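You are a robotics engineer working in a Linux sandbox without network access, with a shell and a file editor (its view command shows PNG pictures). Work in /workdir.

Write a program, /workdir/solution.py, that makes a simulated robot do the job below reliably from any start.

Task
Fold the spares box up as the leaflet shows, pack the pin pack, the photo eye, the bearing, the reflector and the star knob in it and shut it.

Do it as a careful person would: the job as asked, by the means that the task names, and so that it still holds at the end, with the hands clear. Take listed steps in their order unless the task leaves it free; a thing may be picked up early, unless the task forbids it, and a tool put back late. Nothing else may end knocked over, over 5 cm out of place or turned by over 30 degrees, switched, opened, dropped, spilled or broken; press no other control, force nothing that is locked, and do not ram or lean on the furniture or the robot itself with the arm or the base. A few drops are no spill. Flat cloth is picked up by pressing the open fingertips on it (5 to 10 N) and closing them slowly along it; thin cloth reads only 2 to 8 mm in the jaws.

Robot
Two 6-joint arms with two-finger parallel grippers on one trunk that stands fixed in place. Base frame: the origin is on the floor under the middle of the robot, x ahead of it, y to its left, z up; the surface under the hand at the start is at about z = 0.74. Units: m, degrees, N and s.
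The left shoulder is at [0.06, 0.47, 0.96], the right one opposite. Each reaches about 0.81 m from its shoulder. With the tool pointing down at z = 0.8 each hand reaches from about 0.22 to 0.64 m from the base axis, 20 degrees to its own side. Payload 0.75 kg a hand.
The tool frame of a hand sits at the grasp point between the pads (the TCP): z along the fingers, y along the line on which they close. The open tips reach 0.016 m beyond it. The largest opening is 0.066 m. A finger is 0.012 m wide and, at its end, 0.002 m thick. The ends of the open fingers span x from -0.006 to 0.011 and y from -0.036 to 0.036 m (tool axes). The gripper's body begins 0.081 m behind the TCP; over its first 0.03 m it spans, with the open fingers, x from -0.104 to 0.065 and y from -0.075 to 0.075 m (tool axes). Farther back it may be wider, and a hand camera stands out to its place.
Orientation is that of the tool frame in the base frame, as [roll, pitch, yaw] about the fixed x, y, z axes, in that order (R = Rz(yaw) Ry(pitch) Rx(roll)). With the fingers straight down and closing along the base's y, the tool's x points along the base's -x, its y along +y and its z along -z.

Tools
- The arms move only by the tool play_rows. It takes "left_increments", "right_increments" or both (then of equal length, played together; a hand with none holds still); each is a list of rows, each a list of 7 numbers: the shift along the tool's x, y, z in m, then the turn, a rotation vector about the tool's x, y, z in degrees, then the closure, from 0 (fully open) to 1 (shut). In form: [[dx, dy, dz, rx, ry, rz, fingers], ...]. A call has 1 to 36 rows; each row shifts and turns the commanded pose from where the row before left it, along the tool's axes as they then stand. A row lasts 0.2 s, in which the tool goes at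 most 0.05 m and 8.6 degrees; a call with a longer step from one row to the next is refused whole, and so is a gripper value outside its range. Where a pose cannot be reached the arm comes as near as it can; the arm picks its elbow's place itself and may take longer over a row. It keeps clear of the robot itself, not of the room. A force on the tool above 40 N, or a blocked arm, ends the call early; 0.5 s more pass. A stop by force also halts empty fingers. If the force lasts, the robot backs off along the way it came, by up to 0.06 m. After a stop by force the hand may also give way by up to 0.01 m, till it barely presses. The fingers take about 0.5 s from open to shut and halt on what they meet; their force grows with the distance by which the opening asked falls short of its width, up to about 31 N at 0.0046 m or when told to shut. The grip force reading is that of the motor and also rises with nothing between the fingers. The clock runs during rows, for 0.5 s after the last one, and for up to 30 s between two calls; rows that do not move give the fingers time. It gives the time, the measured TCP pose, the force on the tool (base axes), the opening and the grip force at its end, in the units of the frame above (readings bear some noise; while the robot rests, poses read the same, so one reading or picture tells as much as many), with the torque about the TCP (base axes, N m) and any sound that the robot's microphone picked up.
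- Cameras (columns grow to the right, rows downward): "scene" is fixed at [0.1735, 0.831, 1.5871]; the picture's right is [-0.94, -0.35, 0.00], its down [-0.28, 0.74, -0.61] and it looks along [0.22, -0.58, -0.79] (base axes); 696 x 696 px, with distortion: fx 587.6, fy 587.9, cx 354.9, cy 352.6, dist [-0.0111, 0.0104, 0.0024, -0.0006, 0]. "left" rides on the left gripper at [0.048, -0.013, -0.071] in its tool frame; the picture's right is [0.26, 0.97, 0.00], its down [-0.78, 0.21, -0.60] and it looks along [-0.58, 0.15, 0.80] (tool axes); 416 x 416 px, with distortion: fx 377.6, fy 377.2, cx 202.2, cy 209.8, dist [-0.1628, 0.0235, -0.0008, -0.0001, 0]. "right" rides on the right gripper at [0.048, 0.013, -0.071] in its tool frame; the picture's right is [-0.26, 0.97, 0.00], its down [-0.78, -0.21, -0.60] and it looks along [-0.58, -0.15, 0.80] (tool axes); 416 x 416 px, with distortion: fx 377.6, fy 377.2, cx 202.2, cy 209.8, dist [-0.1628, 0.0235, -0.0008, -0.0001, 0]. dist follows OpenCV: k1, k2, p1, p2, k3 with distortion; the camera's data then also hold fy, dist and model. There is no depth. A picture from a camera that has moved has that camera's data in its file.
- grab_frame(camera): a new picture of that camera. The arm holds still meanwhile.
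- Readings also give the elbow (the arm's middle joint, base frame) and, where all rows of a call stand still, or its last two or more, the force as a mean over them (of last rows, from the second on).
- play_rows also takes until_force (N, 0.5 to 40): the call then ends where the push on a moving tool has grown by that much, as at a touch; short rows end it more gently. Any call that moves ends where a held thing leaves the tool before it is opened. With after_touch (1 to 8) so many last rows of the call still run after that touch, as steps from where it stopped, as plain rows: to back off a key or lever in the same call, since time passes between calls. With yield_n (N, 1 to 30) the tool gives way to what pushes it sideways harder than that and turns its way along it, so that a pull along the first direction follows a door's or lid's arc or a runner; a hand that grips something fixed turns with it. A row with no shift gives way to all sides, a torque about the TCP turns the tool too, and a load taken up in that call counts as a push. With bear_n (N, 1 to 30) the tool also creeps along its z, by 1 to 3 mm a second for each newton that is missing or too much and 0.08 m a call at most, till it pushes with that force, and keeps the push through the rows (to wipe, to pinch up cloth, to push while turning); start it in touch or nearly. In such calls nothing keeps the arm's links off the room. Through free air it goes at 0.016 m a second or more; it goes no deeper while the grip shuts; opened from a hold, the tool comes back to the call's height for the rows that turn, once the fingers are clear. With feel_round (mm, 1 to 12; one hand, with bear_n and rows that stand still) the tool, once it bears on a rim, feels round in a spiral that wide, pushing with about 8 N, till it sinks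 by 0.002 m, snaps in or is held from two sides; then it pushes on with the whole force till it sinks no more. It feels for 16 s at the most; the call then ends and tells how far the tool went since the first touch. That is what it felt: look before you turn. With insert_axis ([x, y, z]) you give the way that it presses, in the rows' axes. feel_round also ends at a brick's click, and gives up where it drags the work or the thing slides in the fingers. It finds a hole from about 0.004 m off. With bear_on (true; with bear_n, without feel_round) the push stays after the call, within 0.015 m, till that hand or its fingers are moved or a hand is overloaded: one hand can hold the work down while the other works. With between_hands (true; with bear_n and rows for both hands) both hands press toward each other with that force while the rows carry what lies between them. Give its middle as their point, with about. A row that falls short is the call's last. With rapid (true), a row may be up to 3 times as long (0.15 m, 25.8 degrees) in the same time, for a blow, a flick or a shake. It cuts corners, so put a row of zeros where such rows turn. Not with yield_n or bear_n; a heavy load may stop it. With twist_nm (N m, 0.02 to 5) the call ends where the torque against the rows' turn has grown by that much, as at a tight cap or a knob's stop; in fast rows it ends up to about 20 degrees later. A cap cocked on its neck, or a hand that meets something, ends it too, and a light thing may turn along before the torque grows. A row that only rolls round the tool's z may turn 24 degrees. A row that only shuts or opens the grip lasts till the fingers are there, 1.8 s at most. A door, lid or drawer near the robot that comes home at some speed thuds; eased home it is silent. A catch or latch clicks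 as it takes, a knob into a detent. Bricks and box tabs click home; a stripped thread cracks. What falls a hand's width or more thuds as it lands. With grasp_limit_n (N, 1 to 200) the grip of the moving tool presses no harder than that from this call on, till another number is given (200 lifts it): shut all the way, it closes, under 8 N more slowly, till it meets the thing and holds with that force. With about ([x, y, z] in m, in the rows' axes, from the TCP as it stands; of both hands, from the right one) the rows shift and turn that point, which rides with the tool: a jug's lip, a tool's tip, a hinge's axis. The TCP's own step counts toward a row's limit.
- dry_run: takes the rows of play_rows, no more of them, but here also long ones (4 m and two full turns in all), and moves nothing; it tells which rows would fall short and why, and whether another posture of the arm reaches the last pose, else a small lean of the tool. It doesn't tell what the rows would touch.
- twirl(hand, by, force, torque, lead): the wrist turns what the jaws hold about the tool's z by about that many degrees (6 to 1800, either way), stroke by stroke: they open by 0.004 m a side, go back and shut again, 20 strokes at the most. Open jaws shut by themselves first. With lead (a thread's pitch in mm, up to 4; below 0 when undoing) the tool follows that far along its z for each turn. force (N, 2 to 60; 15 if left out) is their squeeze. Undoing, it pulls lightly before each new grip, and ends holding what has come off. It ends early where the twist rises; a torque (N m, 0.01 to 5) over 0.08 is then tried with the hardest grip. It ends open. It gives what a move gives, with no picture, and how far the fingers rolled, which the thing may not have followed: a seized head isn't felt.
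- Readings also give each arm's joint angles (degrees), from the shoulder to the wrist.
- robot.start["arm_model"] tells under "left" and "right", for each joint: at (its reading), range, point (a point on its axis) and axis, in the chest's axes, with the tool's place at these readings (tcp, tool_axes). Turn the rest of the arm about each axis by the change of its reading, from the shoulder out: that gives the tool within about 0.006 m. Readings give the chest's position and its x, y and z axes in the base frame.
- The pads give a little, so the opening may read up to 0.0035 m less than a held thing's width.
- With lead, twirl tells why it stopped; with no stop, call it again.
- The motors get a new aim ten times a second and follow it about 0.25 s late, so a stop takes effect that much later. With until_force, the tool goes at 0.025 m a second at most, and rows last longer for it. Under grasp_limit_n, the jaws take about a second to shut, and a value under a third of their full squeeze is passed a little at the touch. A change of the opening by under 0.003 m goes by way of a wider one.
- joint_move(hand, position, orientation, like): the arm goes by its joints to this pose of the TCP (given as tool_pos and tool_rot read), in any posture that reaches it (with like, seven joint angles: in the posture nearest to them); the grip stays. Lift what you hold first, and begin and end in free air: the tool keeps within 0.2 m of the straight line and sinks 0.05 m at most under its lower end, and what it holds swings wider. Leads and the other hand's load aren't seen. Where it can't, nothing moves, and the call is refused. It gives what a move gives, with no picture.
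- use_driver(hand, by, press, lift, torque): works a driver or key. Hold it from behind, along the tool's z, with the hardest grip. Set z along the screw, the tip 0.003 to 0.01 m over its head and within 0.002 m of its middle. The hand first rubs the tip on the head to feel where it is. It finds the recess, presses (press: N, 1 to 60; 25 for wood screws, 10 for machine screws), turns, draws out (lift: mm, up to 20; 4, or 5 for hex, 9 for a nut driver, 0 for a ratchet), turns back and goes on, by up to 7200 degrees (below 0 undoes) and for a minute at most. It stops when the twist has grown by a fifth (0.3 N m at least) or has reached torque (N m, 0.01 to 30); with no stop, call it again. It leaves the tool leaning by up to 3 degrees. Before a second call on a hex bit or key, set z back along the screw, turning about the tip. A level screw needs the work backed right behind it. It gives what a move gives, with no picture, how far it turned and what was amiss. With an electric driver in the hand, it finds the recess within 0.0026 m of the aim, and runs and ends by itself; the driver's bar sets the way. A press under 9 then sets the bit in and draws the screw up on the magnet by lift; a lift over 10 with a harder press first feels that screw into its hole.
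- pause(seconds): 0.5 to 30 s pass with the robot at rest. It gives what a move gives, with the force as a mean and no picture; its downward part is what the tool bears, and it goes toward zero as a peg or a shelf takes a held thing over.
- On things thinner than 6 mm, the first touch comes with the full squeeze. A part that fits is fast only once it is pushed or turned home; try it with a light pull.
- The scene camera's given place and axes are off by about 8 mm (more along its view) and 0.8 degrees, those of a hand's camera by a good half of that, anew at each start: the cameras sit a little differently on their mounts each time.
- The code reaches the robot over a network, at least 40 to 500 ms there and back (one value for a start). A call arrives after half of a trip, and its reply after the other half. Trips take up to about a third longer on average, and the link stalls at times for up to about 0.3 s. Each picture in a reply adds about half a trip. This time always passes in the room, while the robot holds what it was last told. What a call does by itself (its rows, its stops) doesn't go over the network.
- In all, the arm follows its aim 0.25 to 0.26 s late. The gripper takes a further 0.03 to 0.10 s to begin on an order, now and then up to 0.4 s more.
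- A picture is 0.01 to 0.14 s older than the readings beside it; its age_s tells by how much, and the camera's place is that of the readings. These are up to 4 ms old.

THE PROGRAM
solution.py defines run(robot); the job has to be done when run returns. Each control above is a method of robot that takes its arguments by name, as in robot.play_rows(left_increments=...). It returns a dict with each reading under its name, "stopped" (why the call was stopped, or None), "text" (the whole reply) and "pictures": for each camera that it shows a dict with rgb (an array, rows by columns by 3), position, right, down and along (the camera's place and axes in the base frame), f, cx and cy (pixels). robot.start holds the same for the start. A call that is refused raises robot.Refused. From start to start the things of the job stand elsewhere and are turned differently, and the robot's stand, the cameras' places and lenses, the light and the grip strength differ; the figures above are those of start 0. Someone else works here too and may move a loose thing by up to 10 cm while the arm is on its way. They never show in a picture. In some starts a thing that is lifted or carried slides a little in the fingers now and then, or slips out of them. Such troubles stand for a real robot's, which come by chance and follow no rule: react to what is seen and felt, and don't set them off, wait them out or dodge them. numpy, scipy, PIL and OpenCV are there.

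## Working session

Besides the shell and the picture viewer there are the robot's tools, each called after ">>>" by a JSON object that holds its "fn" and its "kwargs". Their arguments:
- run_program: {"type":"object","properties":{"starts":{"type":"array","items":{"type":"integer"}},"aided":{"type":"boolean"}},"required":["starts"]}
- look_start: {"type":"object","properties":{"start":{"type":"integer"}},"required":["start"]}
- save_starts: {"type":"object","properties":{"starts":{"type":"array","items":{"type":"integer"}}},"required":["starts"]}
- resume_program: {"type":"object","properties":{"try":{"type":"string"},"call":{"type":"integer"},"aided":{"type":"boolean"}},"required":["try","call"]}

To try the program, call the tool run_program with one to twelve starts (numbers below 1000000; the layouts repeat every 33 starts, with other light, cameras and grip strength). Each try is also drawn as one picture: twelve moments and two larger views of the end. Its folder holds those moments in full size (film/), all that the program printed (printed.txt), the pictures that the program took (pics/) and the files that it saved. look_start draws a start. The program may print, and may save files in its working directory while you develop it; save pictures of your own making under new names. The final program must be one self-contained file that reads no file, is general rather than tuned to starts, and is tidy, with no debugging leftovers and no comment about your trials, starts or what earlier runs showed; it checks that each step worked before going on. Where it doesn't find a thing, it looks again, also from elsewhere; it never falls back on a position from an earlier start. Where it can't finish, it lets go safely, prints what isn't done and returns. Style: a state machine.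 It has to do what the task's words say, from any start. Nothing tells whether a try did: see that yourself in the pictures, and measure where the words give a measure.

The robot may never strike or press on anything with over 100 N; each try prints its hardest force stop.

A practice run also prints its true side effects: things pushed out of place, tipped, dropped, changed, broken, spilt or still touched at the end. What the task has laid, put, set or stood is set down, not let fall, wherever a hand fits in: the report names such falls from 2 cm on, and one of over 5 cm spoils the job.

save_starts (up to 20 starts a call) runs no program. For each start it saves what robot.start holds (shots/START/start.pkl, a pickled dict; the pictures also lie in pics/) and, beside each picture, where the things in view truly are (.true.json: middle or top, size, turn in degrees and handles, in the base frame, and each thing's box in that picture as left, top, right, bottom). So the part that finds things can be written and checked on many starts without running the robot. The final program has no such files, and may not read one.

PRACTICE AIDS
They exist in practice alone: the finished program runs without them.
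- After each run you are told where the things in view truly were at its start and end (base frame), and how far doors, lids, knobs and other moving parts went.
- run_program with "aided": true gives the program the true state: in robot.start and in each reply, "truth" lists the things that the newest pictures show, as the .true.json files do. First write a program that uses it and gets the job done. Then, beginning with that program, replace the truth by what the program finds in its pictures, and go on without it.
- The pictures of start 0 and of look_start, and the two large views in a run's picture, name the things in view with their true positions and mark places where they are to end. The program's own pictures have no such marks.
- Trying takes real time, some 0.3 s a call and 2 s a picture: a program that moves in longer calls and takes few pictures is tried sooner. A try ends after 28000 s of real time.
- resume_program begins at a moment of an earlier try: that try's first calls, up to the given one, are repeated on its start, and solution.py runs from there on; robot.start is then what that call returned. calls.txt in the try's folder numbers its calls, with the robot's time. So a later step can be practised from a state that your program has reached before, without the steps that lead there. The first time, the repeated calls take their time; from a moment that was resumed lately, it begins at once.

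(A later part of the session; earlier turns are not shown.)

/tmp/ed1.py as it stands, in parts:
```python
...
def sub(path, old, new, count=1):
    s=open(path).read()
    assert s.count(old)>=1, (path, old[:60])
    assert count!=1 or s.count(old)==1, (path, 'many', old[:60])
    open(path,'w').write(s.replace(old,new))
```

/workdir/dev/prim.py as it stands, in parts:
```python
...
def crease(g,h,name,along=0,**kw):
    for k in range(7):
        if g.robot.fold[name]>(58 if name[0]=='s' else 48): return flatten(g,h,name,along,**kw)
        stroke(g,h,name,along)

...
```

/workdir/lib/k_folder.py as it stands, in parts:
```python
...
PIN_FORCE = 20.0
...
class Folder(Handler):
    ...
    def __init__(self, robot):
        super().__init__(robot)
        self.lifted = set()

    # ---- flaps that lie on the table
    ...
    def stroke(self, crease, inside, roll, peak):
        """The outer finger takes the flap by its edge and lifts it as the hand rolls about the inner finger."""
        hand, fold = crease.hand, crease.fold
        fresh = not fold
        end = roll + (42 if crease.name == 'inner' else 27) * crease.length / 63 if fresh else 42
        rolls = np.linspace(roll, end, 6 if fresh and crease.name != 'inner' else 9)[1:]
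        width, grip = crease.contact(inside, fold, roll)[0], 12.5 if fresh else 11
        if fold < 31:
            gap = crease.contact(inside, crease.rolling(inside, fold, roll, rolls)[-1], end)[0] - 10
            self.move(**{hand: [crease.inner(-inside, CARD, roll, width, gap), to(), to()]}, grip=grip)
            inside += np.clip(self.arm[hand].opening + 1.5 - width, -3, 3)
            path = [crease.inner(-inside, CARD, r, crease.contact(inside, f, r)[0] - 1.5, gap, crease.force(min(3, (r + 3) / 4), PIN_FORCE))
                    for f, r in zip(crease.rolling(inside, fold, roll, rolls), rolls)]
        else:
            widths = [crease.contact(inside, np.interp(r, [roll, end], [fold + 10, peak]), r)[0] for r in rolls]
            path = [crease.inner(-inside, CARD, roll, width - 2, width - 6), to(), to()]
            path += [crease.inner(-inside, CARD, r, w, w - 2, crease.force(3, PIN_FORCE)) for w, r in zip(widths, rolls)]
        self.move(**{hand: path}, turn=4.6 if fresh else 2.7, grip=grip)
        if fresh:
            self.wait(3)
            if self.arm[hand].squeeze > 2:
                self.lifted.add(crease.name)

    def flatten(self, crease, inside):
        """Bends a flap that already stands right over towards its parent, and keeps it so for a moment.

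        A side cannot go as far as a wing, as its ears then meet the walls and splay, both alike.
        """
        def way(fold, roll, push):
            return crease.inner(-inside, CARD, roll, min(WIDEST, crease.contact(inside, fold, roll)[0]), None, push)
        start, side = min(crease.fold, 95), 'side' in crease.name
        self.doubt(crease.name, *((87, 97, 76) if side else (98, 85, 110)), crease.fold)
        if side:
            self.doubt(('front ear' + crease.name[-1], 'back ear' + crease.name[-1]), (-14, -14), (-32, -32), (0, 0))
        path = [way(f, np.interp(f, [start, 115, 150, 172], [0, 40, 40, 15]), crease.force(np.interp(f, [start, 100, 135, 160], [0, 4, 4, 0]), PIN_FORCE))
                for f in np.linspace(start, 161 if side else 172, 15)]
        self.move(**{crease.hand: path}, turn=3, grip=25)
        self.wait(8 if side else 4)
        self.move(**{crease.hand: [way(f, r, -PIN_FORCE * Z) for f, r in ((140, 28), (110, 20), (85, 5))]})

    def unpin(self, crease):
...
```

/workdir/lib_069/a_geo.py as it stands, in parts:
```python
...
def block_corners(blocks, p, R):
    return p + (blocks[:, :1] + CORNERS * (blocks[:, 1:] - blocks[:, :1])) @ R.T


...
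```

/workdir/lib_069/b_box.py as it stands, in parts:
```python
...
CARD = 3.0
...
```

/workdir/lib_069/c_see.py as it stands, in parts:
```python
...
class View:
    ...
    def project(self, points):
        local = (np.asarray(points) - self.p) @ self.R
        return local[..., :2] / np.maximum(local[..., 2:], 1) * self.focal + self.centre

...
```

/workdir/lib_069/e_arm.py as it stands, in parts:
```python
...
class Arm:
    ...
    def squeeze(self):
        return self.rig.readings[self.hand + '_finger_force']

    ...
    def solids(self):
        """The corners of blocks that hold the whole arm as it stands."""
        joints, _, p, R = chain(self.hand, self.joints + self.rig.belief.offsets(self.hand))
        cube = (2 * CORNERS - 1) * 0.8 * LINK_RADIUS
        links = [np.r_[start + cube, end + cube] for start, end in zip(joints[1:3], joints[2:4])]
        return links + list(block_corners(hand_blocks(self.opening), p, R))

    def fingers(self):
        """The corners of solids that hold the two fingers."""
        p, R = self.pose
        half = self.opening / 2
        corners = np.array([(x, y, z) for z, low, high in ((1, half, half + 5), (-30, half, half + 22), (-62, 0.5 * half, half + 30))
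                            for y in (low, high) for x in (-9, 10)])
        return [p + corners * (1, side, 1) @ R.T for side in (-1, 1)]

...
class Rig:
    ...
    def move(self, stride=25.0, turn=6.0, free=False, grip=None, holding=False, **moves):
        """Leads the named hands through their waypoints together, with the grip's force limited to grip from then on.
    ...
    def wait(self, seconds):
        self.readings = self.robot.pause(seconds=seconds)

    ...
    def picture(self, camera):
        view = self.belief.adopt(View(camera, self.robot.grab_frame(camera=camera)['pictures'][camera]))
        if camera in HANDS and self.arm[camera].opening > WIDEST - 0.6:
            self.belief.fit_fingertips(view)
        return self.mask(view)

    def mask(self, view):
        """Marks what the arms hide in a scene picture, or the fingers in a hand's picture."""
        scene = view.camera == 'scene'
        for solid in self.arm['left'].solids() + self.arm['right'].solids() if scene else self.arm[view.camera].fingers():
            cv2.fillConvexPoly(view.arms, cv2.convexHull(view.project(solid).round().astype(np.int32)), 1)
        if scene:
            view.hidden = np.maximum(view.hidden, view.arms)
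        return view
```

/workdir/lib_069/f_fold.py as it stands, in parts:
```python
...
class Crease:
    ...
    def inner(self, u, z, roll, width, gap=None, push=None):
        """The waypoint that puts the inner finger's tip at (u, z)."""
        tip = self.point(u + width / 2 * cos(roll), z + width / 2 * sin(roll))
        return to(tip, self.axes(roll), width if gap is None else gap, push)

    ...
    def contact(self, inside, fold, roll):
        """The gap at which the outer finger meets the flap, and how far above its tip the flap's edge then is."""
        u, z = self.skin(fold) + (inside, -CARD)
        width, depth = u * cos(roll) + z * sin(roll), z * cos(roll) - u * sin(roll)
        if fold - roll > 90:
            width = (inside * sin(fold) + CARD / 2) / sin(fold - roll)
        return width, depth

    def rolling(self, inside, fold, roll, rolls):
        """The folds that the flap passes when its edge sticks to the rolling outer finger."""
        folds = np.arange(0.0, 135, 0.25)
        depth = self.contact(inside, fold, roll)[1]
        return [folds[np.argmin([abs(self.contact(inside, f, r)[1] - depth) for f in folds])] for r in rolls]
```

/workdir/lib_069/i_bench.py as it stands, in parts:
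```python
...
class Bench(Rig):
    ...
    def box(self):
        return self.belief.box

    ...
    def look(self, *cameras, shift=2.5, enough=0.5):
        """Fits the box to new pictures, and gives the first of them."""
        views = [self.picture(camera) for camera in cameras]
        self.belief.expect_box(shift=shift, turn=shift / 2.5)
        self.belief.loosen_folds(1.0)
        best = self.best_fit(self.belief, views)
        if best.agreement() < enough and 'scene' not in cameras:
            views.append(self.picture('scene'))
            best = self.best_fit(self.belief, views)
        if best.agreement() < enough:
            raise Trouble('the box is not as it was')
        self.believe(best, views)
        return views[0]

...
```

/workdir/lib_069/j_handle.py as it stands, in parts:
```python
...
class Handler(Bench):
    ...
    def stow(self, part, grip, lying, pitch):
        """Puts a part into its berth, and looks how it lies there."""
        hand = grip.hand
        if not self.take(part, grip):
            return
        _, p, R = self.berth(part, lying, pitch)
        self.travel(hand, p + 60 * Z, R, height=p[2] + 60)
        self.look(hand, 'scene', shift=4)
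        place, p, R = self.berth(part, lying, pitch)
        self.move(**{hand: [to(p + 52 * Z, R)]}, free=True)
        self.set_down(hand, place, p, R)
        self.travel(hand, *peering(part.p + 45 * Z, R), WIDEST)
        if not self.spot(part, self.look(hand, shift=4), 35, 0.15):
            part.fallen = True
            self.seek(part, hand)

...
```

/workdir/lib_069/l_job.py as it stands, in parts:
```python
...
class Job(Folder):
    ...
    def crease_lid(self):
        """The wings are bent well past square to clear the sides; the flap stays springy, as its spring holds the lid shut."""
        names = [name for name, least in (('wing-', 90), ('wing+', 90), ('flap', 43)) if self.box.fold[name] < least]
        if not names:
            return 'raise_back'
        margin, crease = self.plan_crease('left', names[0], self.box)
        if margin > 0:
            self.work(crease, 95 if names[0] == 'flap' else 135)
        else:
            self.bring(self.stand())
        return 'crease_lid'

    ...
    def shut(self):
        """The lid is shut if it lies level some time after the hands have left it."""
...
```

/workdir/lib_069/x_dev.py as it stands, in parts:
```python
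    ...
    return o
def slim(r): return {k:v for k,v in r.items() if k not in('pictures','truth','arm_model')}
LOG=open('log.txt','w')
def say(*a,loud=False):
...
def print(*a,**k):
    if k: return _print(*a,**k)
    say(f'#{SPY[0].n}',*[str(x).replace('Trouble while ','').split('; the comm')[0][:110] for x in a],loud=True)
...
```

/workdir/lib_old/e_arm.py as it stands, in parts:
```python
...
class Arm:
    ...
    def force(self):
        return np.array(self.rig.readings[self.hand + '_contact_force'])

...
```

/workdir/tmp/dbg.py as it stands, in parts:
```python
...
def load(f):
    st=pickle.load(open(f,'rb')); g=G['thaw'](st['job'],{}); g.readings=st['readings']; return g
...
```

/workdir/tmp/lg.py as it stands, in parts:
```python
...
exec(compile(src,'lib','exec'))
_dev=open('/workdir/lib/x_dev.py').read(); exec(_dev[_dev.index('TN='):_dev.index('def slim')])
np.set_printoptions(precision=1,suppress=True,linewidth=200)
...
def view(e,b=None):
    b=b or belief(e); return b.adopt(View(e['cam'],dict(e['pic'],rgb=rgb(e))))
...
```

```bash
cd /workdir; sed -n 128,145p lib/a_geo.py; python - <<'EOF'
exec(open('/tmp/ed1.py').read())
K='lib/k_folder.py'
sub(K,"        self.lifted = set()\n","        self.lifted, self.strokes, self.flattened = set(), Counter(), Counter()\n")
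sub(K,'''        """The outer finger takes the flap by its edge and lifts it as the hand rolls about the inner finger."""
        hand, fold = crease.hand, crease.fold
        fresh = not fold
''','''        """The outer finger takes the flap by its edge and lifts it as the hand rolls about the inner finger.

        A flat flap that keeps slipping off is squeezed harder and lifted call by call, as each call renews the squeeze.
        """
        hand, fold = crease.hand, crease.fold
        self.strokes[crease.name] += 1
        fresh = not fold
        firm = fresh and self.strokes[crease.name] > 2
''')
sub(K,"rolls = np.linspace(roll, end, 6 if fresh and crease.name != 'inner' else 9)[1:]","rolls = np.linspace(roll, end, 11 if firm else 6 if fresh and crease.name != 'inner' else 9)[1:]")
sub(K,"crease.contact(inside, fold, roll)[0], 12.5 if fresh else 11\n","crease.contact(inside, fold, roll)[0], 25 if firm else 12.5 if fresh else 11\n")
sub(K,'''            path = [crease.inner(-inside, CARD, r, crease.contact(inside, f, r)[0] - 1.5, gap, crease.force(min(3, (r + 3) / 4), PIN_FORCE))
                    for f, r in zip(crease.rolling(inside, fold, roll, rolls), rolls)]
''','''            pulls = np.minimum(6, rolls + 3) if firm else np.minimum(3, (rolls + 3) / 4)
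            path = [crease.inner(-inside, CARD, r, crease.contact(inside, f, r)[0] - 1.5, gap, crease.force(pull, PIN_FORCE))
                    for f, r, pull in zip(crease.rolling(inside, fold, roll, rolls), rolls, pulls)]
''')
sub(K,'''        self.move(**{hand: path}, turn=4.6 if fresh else 2.7, grip=grip)
''','''        for leg in [[way] for way in path] if firm else [path]:
            self.move(**{hand: leg}, turn=4.6 if fresh else 2.7, grip=grip)
''')
sub(K,'''        self.wait(8 if side else 4)
''','''        self.wait(8 if side else 4)
        self.flattened[crease.name] += 1
''')
L='lib/l_job.py'
sub(L,'''        """The wings are bent well past square to clear the sides; the flap stays springy, as its spring holds the lid shut."""
        names = [name for name, least in (('wing-', 90), ('wing+', 90), ('flap', 43)) if self.box.fold[name] < least]
''','''        """The wings are bent well past square to clear the sides; the flap stays springy, as its spring holds the lid shut.

        An upright wing's angle is hard to see, so the more often it has been flattened, the less it needs to show.
        """
        names = [name for name, least in (('wing-', 92.5), ('wing+', 92.5), ('flap', 43))
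                 if self.box.fold[name] < least - 2.5 * min(self.flattened[name], 6)]
''')
E='lib/e_arm.py'
sub(E,'''        """Marks what the arms hide in a scene picture, or the fingers in a hand's picture."""
        scene = view.camera == 'scene'
        for solid in self.arm['left'].solids() + self.arm['right'].solids() if scene else self.arm[view.camera].fingers():
            cv2.fillConvexPoly(view.arms, cv2.convexHull(view.project(solid).round().astype(np.int32)), 1)
''','''        """Marks what the arms hide in a scene picture, or the fingers in a hand's picture, and what their loads hide."""
        def cover(image, solids):
            for solid in solids:
                cv2.fillConvexPoly(image, cv2.convexHull(view.project(solid).round().astype(np.int32)), 1)
        scene = view.camera == 'scene'
        for arm in self.arm.values() if scene else [self.arm[view.camera]]:
            cover(view.arms, arm.solids() if scene else arm.fingers())
            if arm.laden:
                cover(view.hidden, block_corners(np.array([arm.load.block + [[-5], [5]]]), *arm.pose))
''')
I='lib/i_bench.py'
sub(I,'''        """Fits the box to new pictures, and gives the first of them."""
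        views = [self.picture(camera) for camera in cameras]
''','''        """Fits the box to new pictures, and gives the first of them. After repeated trouble a poorer fit will do."""
        views, enough = [self.picture(camera) for camera in cameras], max(0.3, enough - 0.06 * self.stuck)
''')
J='lib/j_handle.py'
sub(J,"        self.look(hand, 'scene', shift=4)\n        place, p, R = self.berth","        self.look(hand, 'scene', shift=4, enough=0.4)\n        place, p, R = self.berth")
sub(J,"self.look(hand, shift=4), 35, 0.15)","self.look(hand, shift=4, enough=0.4), 35, 0.15)")
EOF
grep -n "to_metres" lib/*.py tmp/*.py | head; cat tmp/fall
```

```text
BODY_FRONT, BODY_TOP, PLATFORM_EDGE, LINK_RADIUS = 177.0, 185.0, 157.0, 35.0
CORNERS = np.array(list(product((0, 1), repeat=3)))


def hand_blocks(gap):
    """Blocks (lowest and highest corner, in tool axes from the fingertips) that hold the fingers, gripper and camera."""
    half = gap / 2
    return np.array([((-6, -half - 8, -14), (11, half + 8, 0)), ((-8, -half - 19, -40), (11, half + 19, -14)),
                     ((-12, -0.6 * half - 30, -97), (12, 0.6 * half + 30, -40)), ((-25, -75, -135), (25, 75, -97)),
                     ((-104, -27, -150), (-25, 27, -100)), ((25, -32, -110), (65, 32, -73)), ((-35, -35, -230), (35, 35, -135))])


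def block_corners(blocks, p, R):
    return p + (blocks[:, :1] + CORNERS * (blocks[:, 1:] - blocks[:, :1])) @ R.T


def distance_to_line(points, start, end):
lib/a_geo.py:58:def to_metres(p):
tmp/fake.py:20:                a=G['SPY'][0].job.arm[h]; p,R=G['forward'](h,a.goal); s.r[h+'_tool_pos']=G['to_metres'](p-16*R[:,2]); s.r[h+'_tool_rot']=list(Ro.from_matrix(R).as_euler('xyz',degrees=True))
#!/bin/bash
cd /workdir; L=${@:-$(seq 0 32)}; echo $L | tr ' ' '\n' | OMP_NUM_THREADS=1 OPENBLAS_NUM_THREADS=1 xargs -P2 -n3 python tmp/fake.py 2>&1 | sort -n | cut -c1-260
```

```bash
cd /workdir; sed -n 50,62p lib/a_geo.py; python - <<'EOF'
exec(open('/tmp/ed1.py').read())
import re
s=open('lib/a_geo.py').read()
m=re.search(r"def to_metres\(p\):\n.*\n\n\n",s); print(m[0])
open('lib/a_geo.py','w').write(s.replace(m[0],''))
sub('lib/x_dev.py',"def slim(r):",m[0].rstrip()+"\ndef slim(r):")
EOF
./mk -e dev/v4.py; time tmp/fall 0 3 7 14 20 26
```

```text
def cos(a):
    return np.cos(np.radians(a))


def from_metres(p):
    return np.array(p, float) * 1000 - TABLE_HEIGHT * Z


def to_metres(p):
    return [float(v) for v in (p + TABLE_HEIGHT * Z) / 1000]


def tool(yaw, lean=0, towards=0):
def to_metres(p):
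    return [float(v) for v in (p + TABLE_HEIGHT * Z) / 1000]



0 rows 3307 pics 134 shifts 5 carry 1 drag 0 END #646 t=661 
3 rows 3136 pics 133 shifts 4 carry 1 drag 0 END #632 t=627 
7 rows 3148 pics 134 shifts 5 carry 1 drag 0 END #641 t=630 
14 rows 3252 pics 133 shifts 4 carry 1 drag 0 END #633 t=650 
20 rows 3209 pics 134 shifts 5 carry 1 drag 0 END #641 t=642 
26 rows 2964 pics 135 shifts 3 carry 2 drag 0 END #626 t=593 
real	0m23.898s
user	0m45.687s
sys	0m0.268s
```

```bash
cd /workdir; cp -r lib lib_082
```

```text
(no output)
```

>>> {"fn": "run_program", "kwargs": {"starts": [80,81,82,83,53,58,59,62,63,65,85,75], "aided": true}}

```text
start 80: the program ran to its end; ended at 1039 s after 540 calls; force stops 0; side effects: none; picture: runs/082_start80/film.png
truly, at the start (base frame, m): spares box middle [0.414, 0.349, 0.741], turned -4.0 degrees; pin pack middle [0.369, 0.097, 0.751], turned -164.0 degrees; spares box inside top [0.414, 0.351, 0.743], turned -4.0 degrees; photo eye middle [0.289, 0.021, 0.75], turned -103.0 degrees; bearing middle [0.412, -0.018, 0.748], turned -119.0 degrees; reflector middle [0.272, 0.135, 0.748], turned 33.0 degrees; star knob middle [0.627, 0.235, 0.752], turned -70.0 degrees; spares box left side middle [0.305, 0.357, 0.741], turned to 0.0 degrees (shut 90.0, open 0.0); spares box front wall middle [0.407, 0.248, 0.741], turned to -0.0 degrees (shut 90.0, open 0.0); spares box left front ear middle [0.298, 0.253, 0.741], turned to -0.0 degrees (shut 90.0, open 0.0); spares box wall top middle [0.405, 0.222, 0.741], turned to -0.0 degrees (shut 90.0, open 0.0); spares box left back ear middle [0.313, 0.458, 0.741], turned to 0.0 degrees (shut 90.0, open 0.0); spares box back wall middle [0.421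, 0.451, 0.741], turned to -0.0 degrees (shut 90.0, open 0.0); spares box inner wall middle [0.403, 0.197, 0.741], turned to 0.0 degrees (shut 90.0, open 0.0); spares box right side middle [0.523, 0.342, 0.741], turned to 0.0 degrees (shut 90.0, open 0.0); spares box right front ear middle [0.515, 0.238, 0.741], turned to -0.0 degrees (shut 90.0, open 0.0)
truly, at the end (base frame, m): spares box middle [0.396, -0.003, 0.741], turned 1.0 degrees; pin pack middle [0.341, -0.004, 0.754], turned -85.0 degrees; spares box inside top [0.396, -0.001, 0.743], turned 1.0 degrees; photo eye middle [0.384, -0.029, 0.753], turned -92.0 degrees; bearing middle [0.436, -0.037, 0.751], turned -157.0 degrees; reflector middle [0.442, 0.027, 0.751], turned 88.0 degrees; star knob middle [0.389, 0.031, 0.755], turned -137.0 degrees; spares box wall top middle [0.397, -0.079, 0.787], turned to 80.7 degrees (shut 90.0, open 0.0); spares box front wall middle [0.397, -0.082, 0.764], turned to 89.4 degrees (shut 90.0, open 0.0); spares box inner wall middle [0.396, -0.075, 0.765], turned to 98.2 degrees (shut 90.0, open 0.0); spares box left side middle [0.309, -0.004, 0.764], turned to 89.9 degrees (shut 90.0, open 0.0); spares box left lid wing middle [0.316, 0.0, 0.766], turned to 96.7 degrees (shut 90.0, open 0.0); spares box left back ear middle [0.333, 0.068, 0.764], turned to 99.3 degrees (shut 90.0, open 0.0); spares box lid middle [0.396, 0.003, 0.783], turned to 93.9 degrees (shut 90.0, open 0.0); spares box right front ear middle [0.454, -0.078, 0.764], turned to 89.6 degrees (shut 90.0, open 0.0); inert cartridge middle [0.277, -0.585, 0.754], turned 3.0 degrees
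truly, parts that move: spares box left side turns from 90 (shut) to 0 (open) degrees: 0 at the start, 0 to 151.3 on the way, 89.9 at the end; spares box front wall turns from 90 (shut) to 0 (open) degrees: -0 at the start, -0.2 to 90.5 on the way, 89.4 at the end; spares box left front ear turns from 90 (shut) to 0 (open) degrees: -0 at the start, -47.3 to 148.8 on the way, 89.6 at the end; spares box wall top turns from 90 (shut) to 0 (open) degrees: -0 at the start, -0.1 to 97.8 on the way, 80.7 at the end; spares box left back ear turns from 90 (shut) to 0 (open) degrees: 0 at the start, -47.3 to 172 on the way, 99.3 at the end; spares box back wall turns from 90 (shut) to 0 (open) degrees: -0 at the start, -0.2 to 91.5 on the way, 88.7 at the end; spares box inner wall turns from 90 (shut) to 0 (open) degrees: 0 at the start, -0.1 to 110.1 on the way, 98.2 at the end; spares box right side turns from 90 (shut) to 0 (open) degrees: 0 at the start, 0 to 154.5 on the way, 90.3 at the end
#540 The box is folded, packed and shut.
END #540 t=1038 real 1789s cpu 61s None {'survey': 1, 'calibrate': 2, 'make_room': 1, 'fold_sides': 11, 'clear_stand': 4, 'fold_front_ears': 5, 'lift_front': 2, 'roll_front': 2, 'fold_back_ears': 3, 'crease_lid': 10, 'raise_back': 3, 'pack': 8, 'shut': 1}

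start 81: the program ran to its end; ended at 1091 s after 570 calls; force stops 0; side effects: none; picture: runs/082_start81/film.png
truly, at the start (base frame, m): spares box middle [0.363, 0.205, 0.741], turned -5.0 degrees; pin pack middle [0.397, -0.115, 0.751], turned -95.0 degrees; spares box inside top [0.363, 0.207, 0.743], turned -5.0 degrees; photo eye middle [0.593, -0.128, 0.75], turned -3.0 degrees; bearing middle [0.351, 0.003, 0.748], turned -80.0 degrees; reflector middle [0.478, 0.002, 0.748], turned 147.0 degrees; star knob middle [0.284, -0.083, 0.752], turned -114.0 degrees; spares box front wall middle [0.354, 0.104, 0.741], turned to -0.0 degrees (shut 90.0, open 0.0); spares box back wall middle [0.371, 0.307, 0.741], turned to -0.0 degrees (shut 90.0, open 0.0); spares box right side middle [0.471, 0.196, 0.741], turned to 0.0 degrees (shut 90.0, open 0.0); spares box left side middle [0.254, 0.215, 0.741], turned to 0.0 degrees (shut 90.0, open 0.0); spares box wall top middle [0.351, 0.078, 0.741], turned to -0.0 degrees (shut 90.0, open 0.0); spares box right front ear middle [0.462, 0.092, 0.741], turned to -0.0 degrees (shut 90.0, open 0.0); spares box right back ear middle [0.48, 0.297, 0.741], turned to 0.0 degrees (shut 90.0, open 0.0); spares box inner wall middle [0.349, 0.053, 0.741], turned to 0.0 degrees (shut 90.0, open 0.0); spares box left back ear middle [0.263, 0.315, 0.741], turned to 0.0 degrees (shut 90.0, open 0.0)
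truly, at the end (base frame, m): spares box middle [0.389, -0.004, 0.741], turned 0.0 degrees; spares box inside top [0.389, -0.002, 0.743], turned 0.0 degrees; inert cartridge middle [0.413, -0.785, 0.754], turned 3.0 degrees; grooved rubber pad middle [0.345, -0.785, 0.745], turned -90.0 degrees; spares box wall top middle [0.389, -0.08, 0.787], turned to 79.9 degrees (shut 90.0, open 0.0); spares box front wall middle [0.389, -0.083, 0.764], turned to 89.5 degrees (shut 90.0, open 0.0); spares box inner wall middle [0.389, -0.076, 0.766], turned to 99.0 degrees (shut 90.0, open 0.0)
truly, parts that move: spares box front wall turns from 90 (shut) to 0 (open) degrees: -0 at the start, -0.2 to 90.1 on the way, 89.5 at the end; spares box back wall turns from 90 (shut) to 0 (open) degrees: -0 at the start, -0.5 to 91.3 on the way, 88.2 at the end; spares box right side turns from 90 (shut) to 0 (open) degrees: 0 at the start, 0 to 154.9 on the way, 89.8 at the end; spares box left side turns from 90 (shut) to 0 (open) degrees: 0 at the start, 0 to 153.6 on the way, 90.4 at the end; spares box wall top turns from 90 (shut) to 0 (open) degrees: -0 at the start, -0.1 to 97.9 on the way, 79.9 at the end; spares box right front ear turns from 90 (shut) to 0 (open) degrees: -0 at the start, -59.7 to 152.5 on the way, 89.9 at the end; spares box right back ear turns from 90 (shut) to 0 (open) degrees: 0 at the start, -59.6 to 172 on the way, 95.9 at the end; spares box inner wall turns from 90 (shut) to 0 (open) degrees: 0 at the start, -0.1 to 109.4 on the way, 99 at the end
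#504 packing the parts: the reflector is not rightly in the fingers
#570 The box is folded, packed and shut.
END #570 t=1091 real 1887s cpu 68s None {'survey': 1, 'calibrate': 2, 'make_room': 3, 'fold_sides': 12, 'clear_stand': 2, 'fold_front_ears': 5, 'lift_front': 2, 'roll_front': 3, 'fold_back_ears': 3, 'crease_lid': 10, 'raise_back': 3, 'pack': 8, 'shut': 1}

start 82: the program ran to its end; ended at 1432 s after 702 calls; force stops 2, the hardest at 40 N; side effects: none; picture: runs/082_start82/film.png
truly, at the start (base frame, m): spares box middle [0.387, 0.267, 0.741], turned 26.0 degrees; pin pack middle [0.595, -0.081, 0.751], turned 114.0 degrees; spares box inside top [0.386, 0.269, 0.743], turned 26.0 degrees; photo eye middle [0.297, -0.046, 0.75], turned -89.0 degrees; bearing middle [0.48, -0.213, 0.748], turned 0.0 degrees; reflector middle [0.396, -0.014, 0.748], turned 115.0 degrees; star knob middle [0.483, -0.11, 0.752], turned 65.0 degrees; spares box left front ear middle [0.334, 0.126, 0.741], turned to -0.0 degrees (shut 90.0, open 0.0); spares box left side middle [0.288, 0.22, 0.741], turned to 0.0 degrees (shut 90.0, open 0.0); spares box front wall middle [0.431, 0.175, 0.741], turned to -0.0 degrees (shut 90.0, open 0.0); spares box wall top middle [0.442, 0.152, 0.741], turned to -0.0 degrees (shut 90.0, open 0.0); spares box inner wall middle [0.453, 0.129, 0.741], turned to 0.0 degrees (shut 90.0, open 0.0); spares box left back ear middle [0.245, 0.311, 0.741], turned to 0.0 degrees (shut 90.0, open 0.0); spares box back wall middle [0.343, 0.359, 0.741], turned to -0.0 degrees (shut 90.0, open 0.0); spares box right front ear middle [0.53, 0.22, 0.741], turned to -0.0 degrees (shut 90.0, open 0.0); spares box right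 side middle [0.485, 0.314, 0.741], turned to 0.0 degrees (shut 90.0, open 0.0)
truly, at the end (base frame, m): spares box middle [0.384, -0.008, 0.741], turned 3.0 degrees; spares box wall top middle [0.387, -0.084, 0.787], turned to 81.1 degrees (shut 90.0, open 0.0); spares box front wall middle [0.388, -0.088, 0.764], turned to 89.4 degrees (shut 90.0, open 0.0); spares box inner wall middle [0.387, -0.081, 0.765], turned to 97.9 degrees (shut 90.0, open 0.0); spares box left side middle [0.298, -0.013, 0.764], turned to 91.0 degrees (shut 90.0, open 0.0); spares box lid flap middle [0.387, -0.076, 0.764], turned to 86.7 degrees (shut 90.0, open 0.0); spares box left lid wing middle [0.303, -0.009, 0.767], turned to 95.9 degrees (shut 90.0, open 0.0); spares box lid middle [0.383, -0.002, 0.784], turned to 93.2 degrees (shut 90.0, open 0.0); spares box back wall middle [0.379, 0.071, 0.764], turned to 88.6 degrees (shut 90.0, open 0.0); spares box right lid wing middle [0.463, -0.001, 0.767], turned to 97.5 degrees (shut 90.0, open 0.0); spares box right side middle [0.47, -0.004, 0.764], turned to 89.9 degrees (shut 90.0, open 0.0)
truly, parts that move: spares box left front ear turns from 90 (shut) to 0 (open) degrees: -0 at the start, -61.4 to 147.3 on the way, 89.6 at the end; spares box left side turns from 90 (shut) to 0 (open) degrees: 0 at the start, 0 to 155.3 on the way, 91 at the end; spares box front wall turns from 90 (shut) to 0 (open) degrees: -0 at the start, -0.2 to 90 on the way, 89.4 at the end; spares box wall top turns from 90 (shut) to 0 (open) degrees: -0 at the start, -0.1 to 96.4 on the way, 81.1 at the end; spares box inner wall turns from 90 (shut) to 0 (open) degrees: 0 at the start, -0.1 to 109.7 on the way, 97.9 at the end; spares box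 left back ear turns from 90 (shut) to 0 (open) degrees: 0 at the start, -61.4 to 172 on the way, 100.7 at the end; spares box back wall turns from 90 (shut) to 0 (open) degrees: -0 at the start, -0.4 to 91 on the way, 88.6 at the end; spares box right front ear turns from 90 (shut) to 0 (open) degrees: -0 at the start, -33.2 to 150.1 on the way, 89.9 at the end
#72 folding up the sides: stopped in row 1 (left hand): the force on the tool passed its limit at 40 N (the readin
#85 folding up the sides: stopped in row 3 (left hand): the force on the tool passed its limit at 40 N (the readin
#702 The box is folded, packed and shut.
END #702 t=1432 real 2261s cpu 74s None {'survey': 1, 'calibrate': 2, 'make_room': 1, 'fold_sides': 17, 'clear_stand': 3, 'fold_front_ears': 6, 'lift_front': 2, 'roll_front': 2, 'fold_back_ears': 3, 'crease_lid': 13, 'raise_back': 3, 'pack': 6, 'shut': 1}

start 83: the program ran to its end; ended at 1235 s after 604 calls; force stops 1, the hardest at 47 N; side effects: none; picture: runs/082_start83/film.png
truly, at the start (base frame, m): spares box middle [0.481, 0.377, 0.741], turned -18.0 degrees; pin pack middle [0.522, -0.1, 0.751], turned -78.0 degrees; spares box inside top [0.482, 0.379, 0.743], turned -18.0 degrees; photo eye middle [0.488, 0.015, 0.75], turned -92.0 degrees; bearing middle [0.371, 0.017, 0.748], turned 173.0 degrees; reflector middle [0.563, 0.081, 0.748], turned 106.0 degrees; star knob middle [0.473, 0.118, 0.752], turned 39.0 degrees; spares box left side middle [0.377, 0.411, 0.741], turned to 0.0 degrees (shut 90.0, open 0.0); spares box left back ear middle [0.409, 0.507, 0.741], turned to 0.0 degrees (shut 90.0, open 0.0); spares box back wall middle [0.513, 0.474, 0.741], turned to -0.0 degrees (shut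 90.0, open 0.0); spares box left front ear middle [0.345, 0.312, 0.741], turned to -0.0 degrees (shut 90.0, open 0.0); spares box front wall middle [0.449, 0.28, 0.741], turned to -0.0 degrees (shut 90.0, open 0.0); spares box wall top middle [0.441, 0.256, 0.741], turned to -0.0 degrees (shut 90.0, open 0.0); spares box left lid wing middle [0.45, 0.599, 0.741], turned to 0.0 degrees (shut 90.0, open 0.0); spares box right side middle [0.585, 0.343, 0.741], turned to 0.0 degrees (shut 90.0, open 0.0); spares box lid middle [0.543, 0.565, 0.741], turned to 0.0 degrees (shut 90.0, open 0.0)
truly, at the end (base frame, m): spares box middle [0.375, -0.015, 0.741], turned -2.0 degrees; pin pack middle [0.323, -0.017, 0.754], turned -90.0 degrees; spares box inside top [0.375, -0.013, 0.743], turned -2.0 degrees; photo eye middle [0.361, -0.042, 0.753], turned -99.0 degrees; bearing middle [0.412, -0.048, 0.751], turned -155.0 degrees; reflector middle [0.424, 0.011, 0.751], turned 87.0 degrees; star knob middle [0.374, 0.023, 0.755], turned -11.0 degrees; spares box left front ear middle [0.315, -0.089, 0.763], turned to 89.6 degrees (shut 90.0, open 0.0); spares box wall top middle [0.373, -0.091, 0.787], turned to 79.9 degrees (shut 90.0, open 0.0); spares box front wall middle [0.373, -0.094, 0.764], turned to 89.5 degrees (shut 90.0, open 0.0); spares box inner wall middle [0.373, -0.087, 0.766], turned to 99.0 degrees (shut 90.0, open 0.0); spares box lid flap middle [0.373, -0.083, 0.766], turned to 87.4 degrees (shut 90.0, open 0.0); spares box left side middle [0.289, -0.013, 0.764], turned to 91.0 degrees (shut 90.0, open 0.0); spares box left lid wing middle [0.294, -0.009, 0.768], turned to 93.5 degrees (shut 90.0, open 0.0); spares box right front ear middle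 [0.431, -0.092, 0.764], turned to 89.6 degrees (shut 90.0, open 0.0); spares box lid middle [0.375, -0.009, 0.785], turned to 92.5 degrees (shut 90.0, open 0.0)
truly, parts that move: spares box left side turns from 90 (shut) to 0 (open) degrees: 0 at the start, 0 to 154.2 on the way, 91 at the end; spares box left back ear turns from 90 (shut) to 0 (open) degrees: 0 at the start, -57.5 to 172 on the way, 99.7 at the end; spares box back wall turns from 90 (shut) to 0 (open) degrees: -0 at the start, -0.2 to 91 on the way, 88.4 at the end; spares box left front ear turns from 90 (shut) to 0 (open) degrees: -0 at the start, -57.5 to 146.6 on the way, 89.6 at the end; spares box front wall turns from 90 (shut) to 0 (open) degrees: -0 at the start, -0.2 to 90 on the way, 89.5 at the end; spares box wall top turns from 90 (shut) to 0 (open) degrees: -0 at the start, -0.1 to 98 on the way, 79.9 at the end; spares box left lid wing turns from 90 (shut) to 0 (open) degrees: 0 at the start, 0 to 162.6 on the way, 93.5 at the end; spares box right side turns from 90 (shut) to 0 (open) degrees: 0 at the start, 0 to 148.6 on the way, 88.6 at the end
#490 packing the parts: the pin pack is not rightly in the fingers
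#604 The box is folded, packed and shut.
END #604 t=1235 real 2045s cpu 69s None {'survey': 1, 'calibrate': 2, 'make_room': 1, 'fold_sides': 12, 'clear_stand': 4, 'fold_front_ears': 6, 'lift_front': 2, 'roll_front': 2, 'fold_back_ears': 3, 'crease_lid': 13, 'raise_back': 3, 'pack': 7, 'shut': 1}

start 53: the program ran to its end; ended at 1203 s after 590 calls; force stops 0; side effects: none; picture: runs/082_start53/film.png
truly, at the start (base frame, m): spares box middle [0.351, 0.315, 0.741], turned 158.0 degrees; pin pack middle [0.444, -0.174, 0.751], turned 161.0 degrees; spares box inside top [0.35, 0.314, 0.743], turned 158.0 degrees; photo eye middle [0.457, -0.299, 0.75], turned -71.0 degrees; bearing middle [0.324, -0.124, 0.748], turned 99.0 degrees; reflector middle [0.486, -0.084, 0.748], turned -93.0 degrees; star knob middle [0.559, 0.003, 0.752], turned 154.0 degrees; spares box back wall middle [0.313, 0.221, 0.741], turned to -0.0 degrees (shut 90.0, open 0.0); spares box left back ear middle [0.414, 0.181, 0.741], turned to 0.0 degrees (shut 90.0, open 0.0); spares box left side middle [0.452, 0.275, 0.741], turned to 0.0 degrees (shut 90.0, open 0.0); spares box lid middle [0.277, 0.131, 0.741], turned to -0.0 degrees (shut 90.0, open 0.0); spares box left lid wing middle [0.368, 0.092, 0.741], turned to 0.0 degrees (shut 90.0, open 0.0); spares box right back ear middle [0.212, 0.262, 0.741], turned to 0.0 degrees (shut 90.0, open 0.0); spares box lid flap middle [0.243, 0.046, 0.741], turned to 0.0 degrees (shut 90.0, open 0.0); spares box right side middle [0.25, 0.356, 0.741], turned to 0.0 degrees (shut 90.0, open 0.0); spares box front wall middle [0.389, 0.41, 0.741], turned to -0.0 degrees (shut 90.0, open 0.0)
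truly, at the end (base frame, m): spares box middle [0.401, -0.002, 0.741], turned 0.0 degrees; photo eye middle [0.392, -0.013, 0.753], turned 88.0 degrees; star knob middle [0.398, 0.035, 0.755], turned -158.0 degrees; inert cartridge middle [0.345, -0.785, 0.754], turned 3.0 degrees; inert cartridge middle [0.379, -0.785, 0.754], turned 3.0 degrees; inert cartridge middle [0.413, -0.785, 0.754], turned 3.0 degrees; grooved rubber pad middle [0.345, -0.785, 0.745], turned -90.0 degrees; spares box wall top middle [0.402, -0.078, 0.787], turned to 80.0 degrees (shut 90.0, open 0.0); pierced side plate middle [0.5, -0.84, 0.825], turned 0.0 degrees; spares box front wall middle [0.402, -0.081, 0.764], turned to 89.5 degrees (shut 90.0, open 0.0)
truly, parts that move: spares box back wall turns from 90 (shut) to 0 (open) degrees: -0 at the start, -0.8 to 91.4 on the way, 87.8 at the end; spares box left back ear turns from 90 (shut) to 0 (open) degrees: 0 at the start, -50.8 to 172 on the way, 95.4 at the end; spares box left side turns from 90 (shut) to 0 (open) degrees: 0 at the start, 0 to 152.4 on the way, 90.7 at the end; spares box lid turns from 90 (shut) to 0 (open) degrees: -0 at the start, -0.7 to 92.2 on the way, 92.2 at the end; spares box left lid wing turns from 90 (shut) to 0 (open) degrees: 0 at the start, 0 to 164.4 on the way, 96.1 at the end; spares box right back ear turns from 90 (shut) to 0 (open) degrees: 0 at the start, -29.9 to 172 on the way, 94.8 at the end; spares box lid flap turns from 90 (shut) to 0 (open) degrees: 0 at the start, 0 to 121.9 on the way, 87.5 at the end; spares box right side turns from 90 (shut) to 0 (open) degrees: 0 at the start, 0 to 148.6 on the way, 89.9 at the end
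#590 The box is folded, packed and shut.
END #590 t=1202 real 2010s cpu 61s None {'survey': 1, 'calibrate': 2, 'make_room': 1, 'fold_sides': 14, 'clear_stand': 3, 'fold_front_ears': 6, 'lift_front': 2, 'roll_front': 2, 'fold_back_ears': 3, 'crease_lid': 11, 'raise_back': 3, 'pack': 7, 'shut': 1}

start 58: the program ran to its end; ended at 1284 s after 646 calls; force stops 1, the hardest at 40 N; side effects: none; picture: runs/082_start58/film.png
truly, at the start (base frame, m): spares box middle [0.329, 0.401, 0.741], turned 3.0 degrees; pin pack middle [0.514, -0.089, 0.751], turned -82.0 degrees; spares box inside top [0.329, 0.403, 0.743], turned 3.0 degrees; photo eye middle [0.438, 0.027, 0.75], turned 6.0 degrees; bearing middle [0.472, 0.122, 0.748], turned 95.0 degrees; reflector middle [0.387, 0.165, 0.748], turned 67.0 degrees; star knob middle [0.317, 0.108, 0.752], turned 127.0 degrees; spares box front wall middle [0.335, 0.3, 0.741], turned to -0.0 degrees (shut 90.0, open 0.0); spares box wall top middle [0.336, 0.274, 0.741], turned to -0.0 degrees (shut 90.0, open 0.0); spares box inner wall middle [0.338, 0.248, 0.741], turned to 0.0 degrees (shut 90.0, open 0.0); spares box left front ear middle [0.226, 0.291, 0.741], turned to -0.0 degrees (shut 90.0, open 0.0); spares box left side middle [0.22, 0.395, 0.741], turned to -0.0 degrees (shut 90.0, open 0.0); spares box right front ear middle [0.444, 0.303, 0.741], turned to -0.0 degrees (shut 90.0, open 0.0); spares box right side middle [0.438, 0.407, 0.741], turned to 0.0 degrees (shut 90.0, open 0.0); spares box back wall middle [0.324, 0.503, 0.741], turned to -0.0 degrees (shut 90.0, open 0.0); spares box left back ear middle [0.215, 0.496, 0.741], turned to 0.0 degrees (shut 90.0, open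 0.0)
truly, at the end (base frame, m): spares box middle [0.361, -0.02, 0.741], turned 3.0 degrees; pin pack middle [0.306, -0.018, 0.754], turned -84.0 degrees; spares box inside top [0.361, -0.019, 0.743], turned 3.0 degrees; photo eye middle [0.349, -0.04, 0.753], turned 93.0 degrees; bearing middle [0.404, -0.046, 0.751], turned 18.0 degrees; reflector middle [0.408, 0.002, 0.751], turned 93.0 degrees; star knob middle [0.354, 0.018, 0.755], turned 124.0 degrees; spares box wall top middle [0.365, -0.096, 0.787], turned to 79.9 degrees (shut 90.0, open 0.0); spares box front wall middle [0.365, -0.099, 0.764], turned to 89.5 degrees (shut 90.0, open 0.0); spares box inner wall middle [0.365, -0.092, 0.766], turned to 99.1 degrees (shut 90.0, open 0.0); spares box left side middle [0.274, -0.025, 0.764], turned to 90.6 degrees (shut 90.0, open 0.0); spares box left lid wing middle [0.281, -0.021, 0.766], turned to 97.2 degrees (shut 90.0, open 0.0); spares box lid middle [0.36, -0.014, 0.783], turned to 93.7 degrees (shut 90.0, open 0.0); spares box right front ear middle [0.423, -0.093, 0.764], turned to 89.6 degrees (shut 90.0, open 0.0); spares box back wall middle [0.356, 0.059, 0.764], turned to 88.8 degrees (shut 90.0, open 0.0); spares box right side middle [0.447, -0.015, 0.764], turned to 90.0 degrees (shut 90.0, open 0.0)
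truly, parts that move: spares box front wall turns from 90 (shut) to 0 (open) degrees: -0 at the start, -0.2 to 90 on the way, 89.5 at the end; spares box wall top turns from 90 (shut) to 0 (open) degrees: -0 at the start, -0.1 to 97.2 on the way, 79.9 at the end; spares box inner wall turns from 90 (shut) to 0 (open) degrees: 0 at the start, -0.1 to 109.6 on the way, 99.1 at the end; spares box left front ear turns from 90 (shut) to 0 (open) degrees: -0 at the start, -58 to 148.8 on the way, 89.6 at the end; spares box left side turns from 90 (shut) to 0 (open) degrees: -0 at the start, -0 to 154.4 on the way, 90.6 at the end; spares box right front ear turns from 90 (shut) to 0 (open) degrees: -0 at the start, -45.7 to 153.1 on the way, 89.6 at the end; spares box right side turns from 90 (shut) to 0 (open) degrees: 0 at the start, 0 to 150.8 on the way, 90 at the end; spares box back wall turns from 90 (shut) to 0 (open) degrees: -0 at the start, -0.4 to 91 on the way, 88.8 at the end
#98 folding up the sides: the reflector is not rightly in the fingers
#155 folding up the sides: stopped in row 2 (left hand): the force on the tool passed its limit at 40 N (the readin
#646 The box is folded, packed and shut.
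END #646 t=1284 real 2057s cpu 71s None {'survey': 1, 'calibrate': 2, 'make_room': 1, 'fold_sides': 15, 'clear_stand': 6, 'fold_front_ears': 4, 'lift_front': 2, 'roll_front': 2, 'fold_back_ears': 3, 'crease_lid': 13, 'raise_back': 3, 'pack': 6, 'shut': 1}

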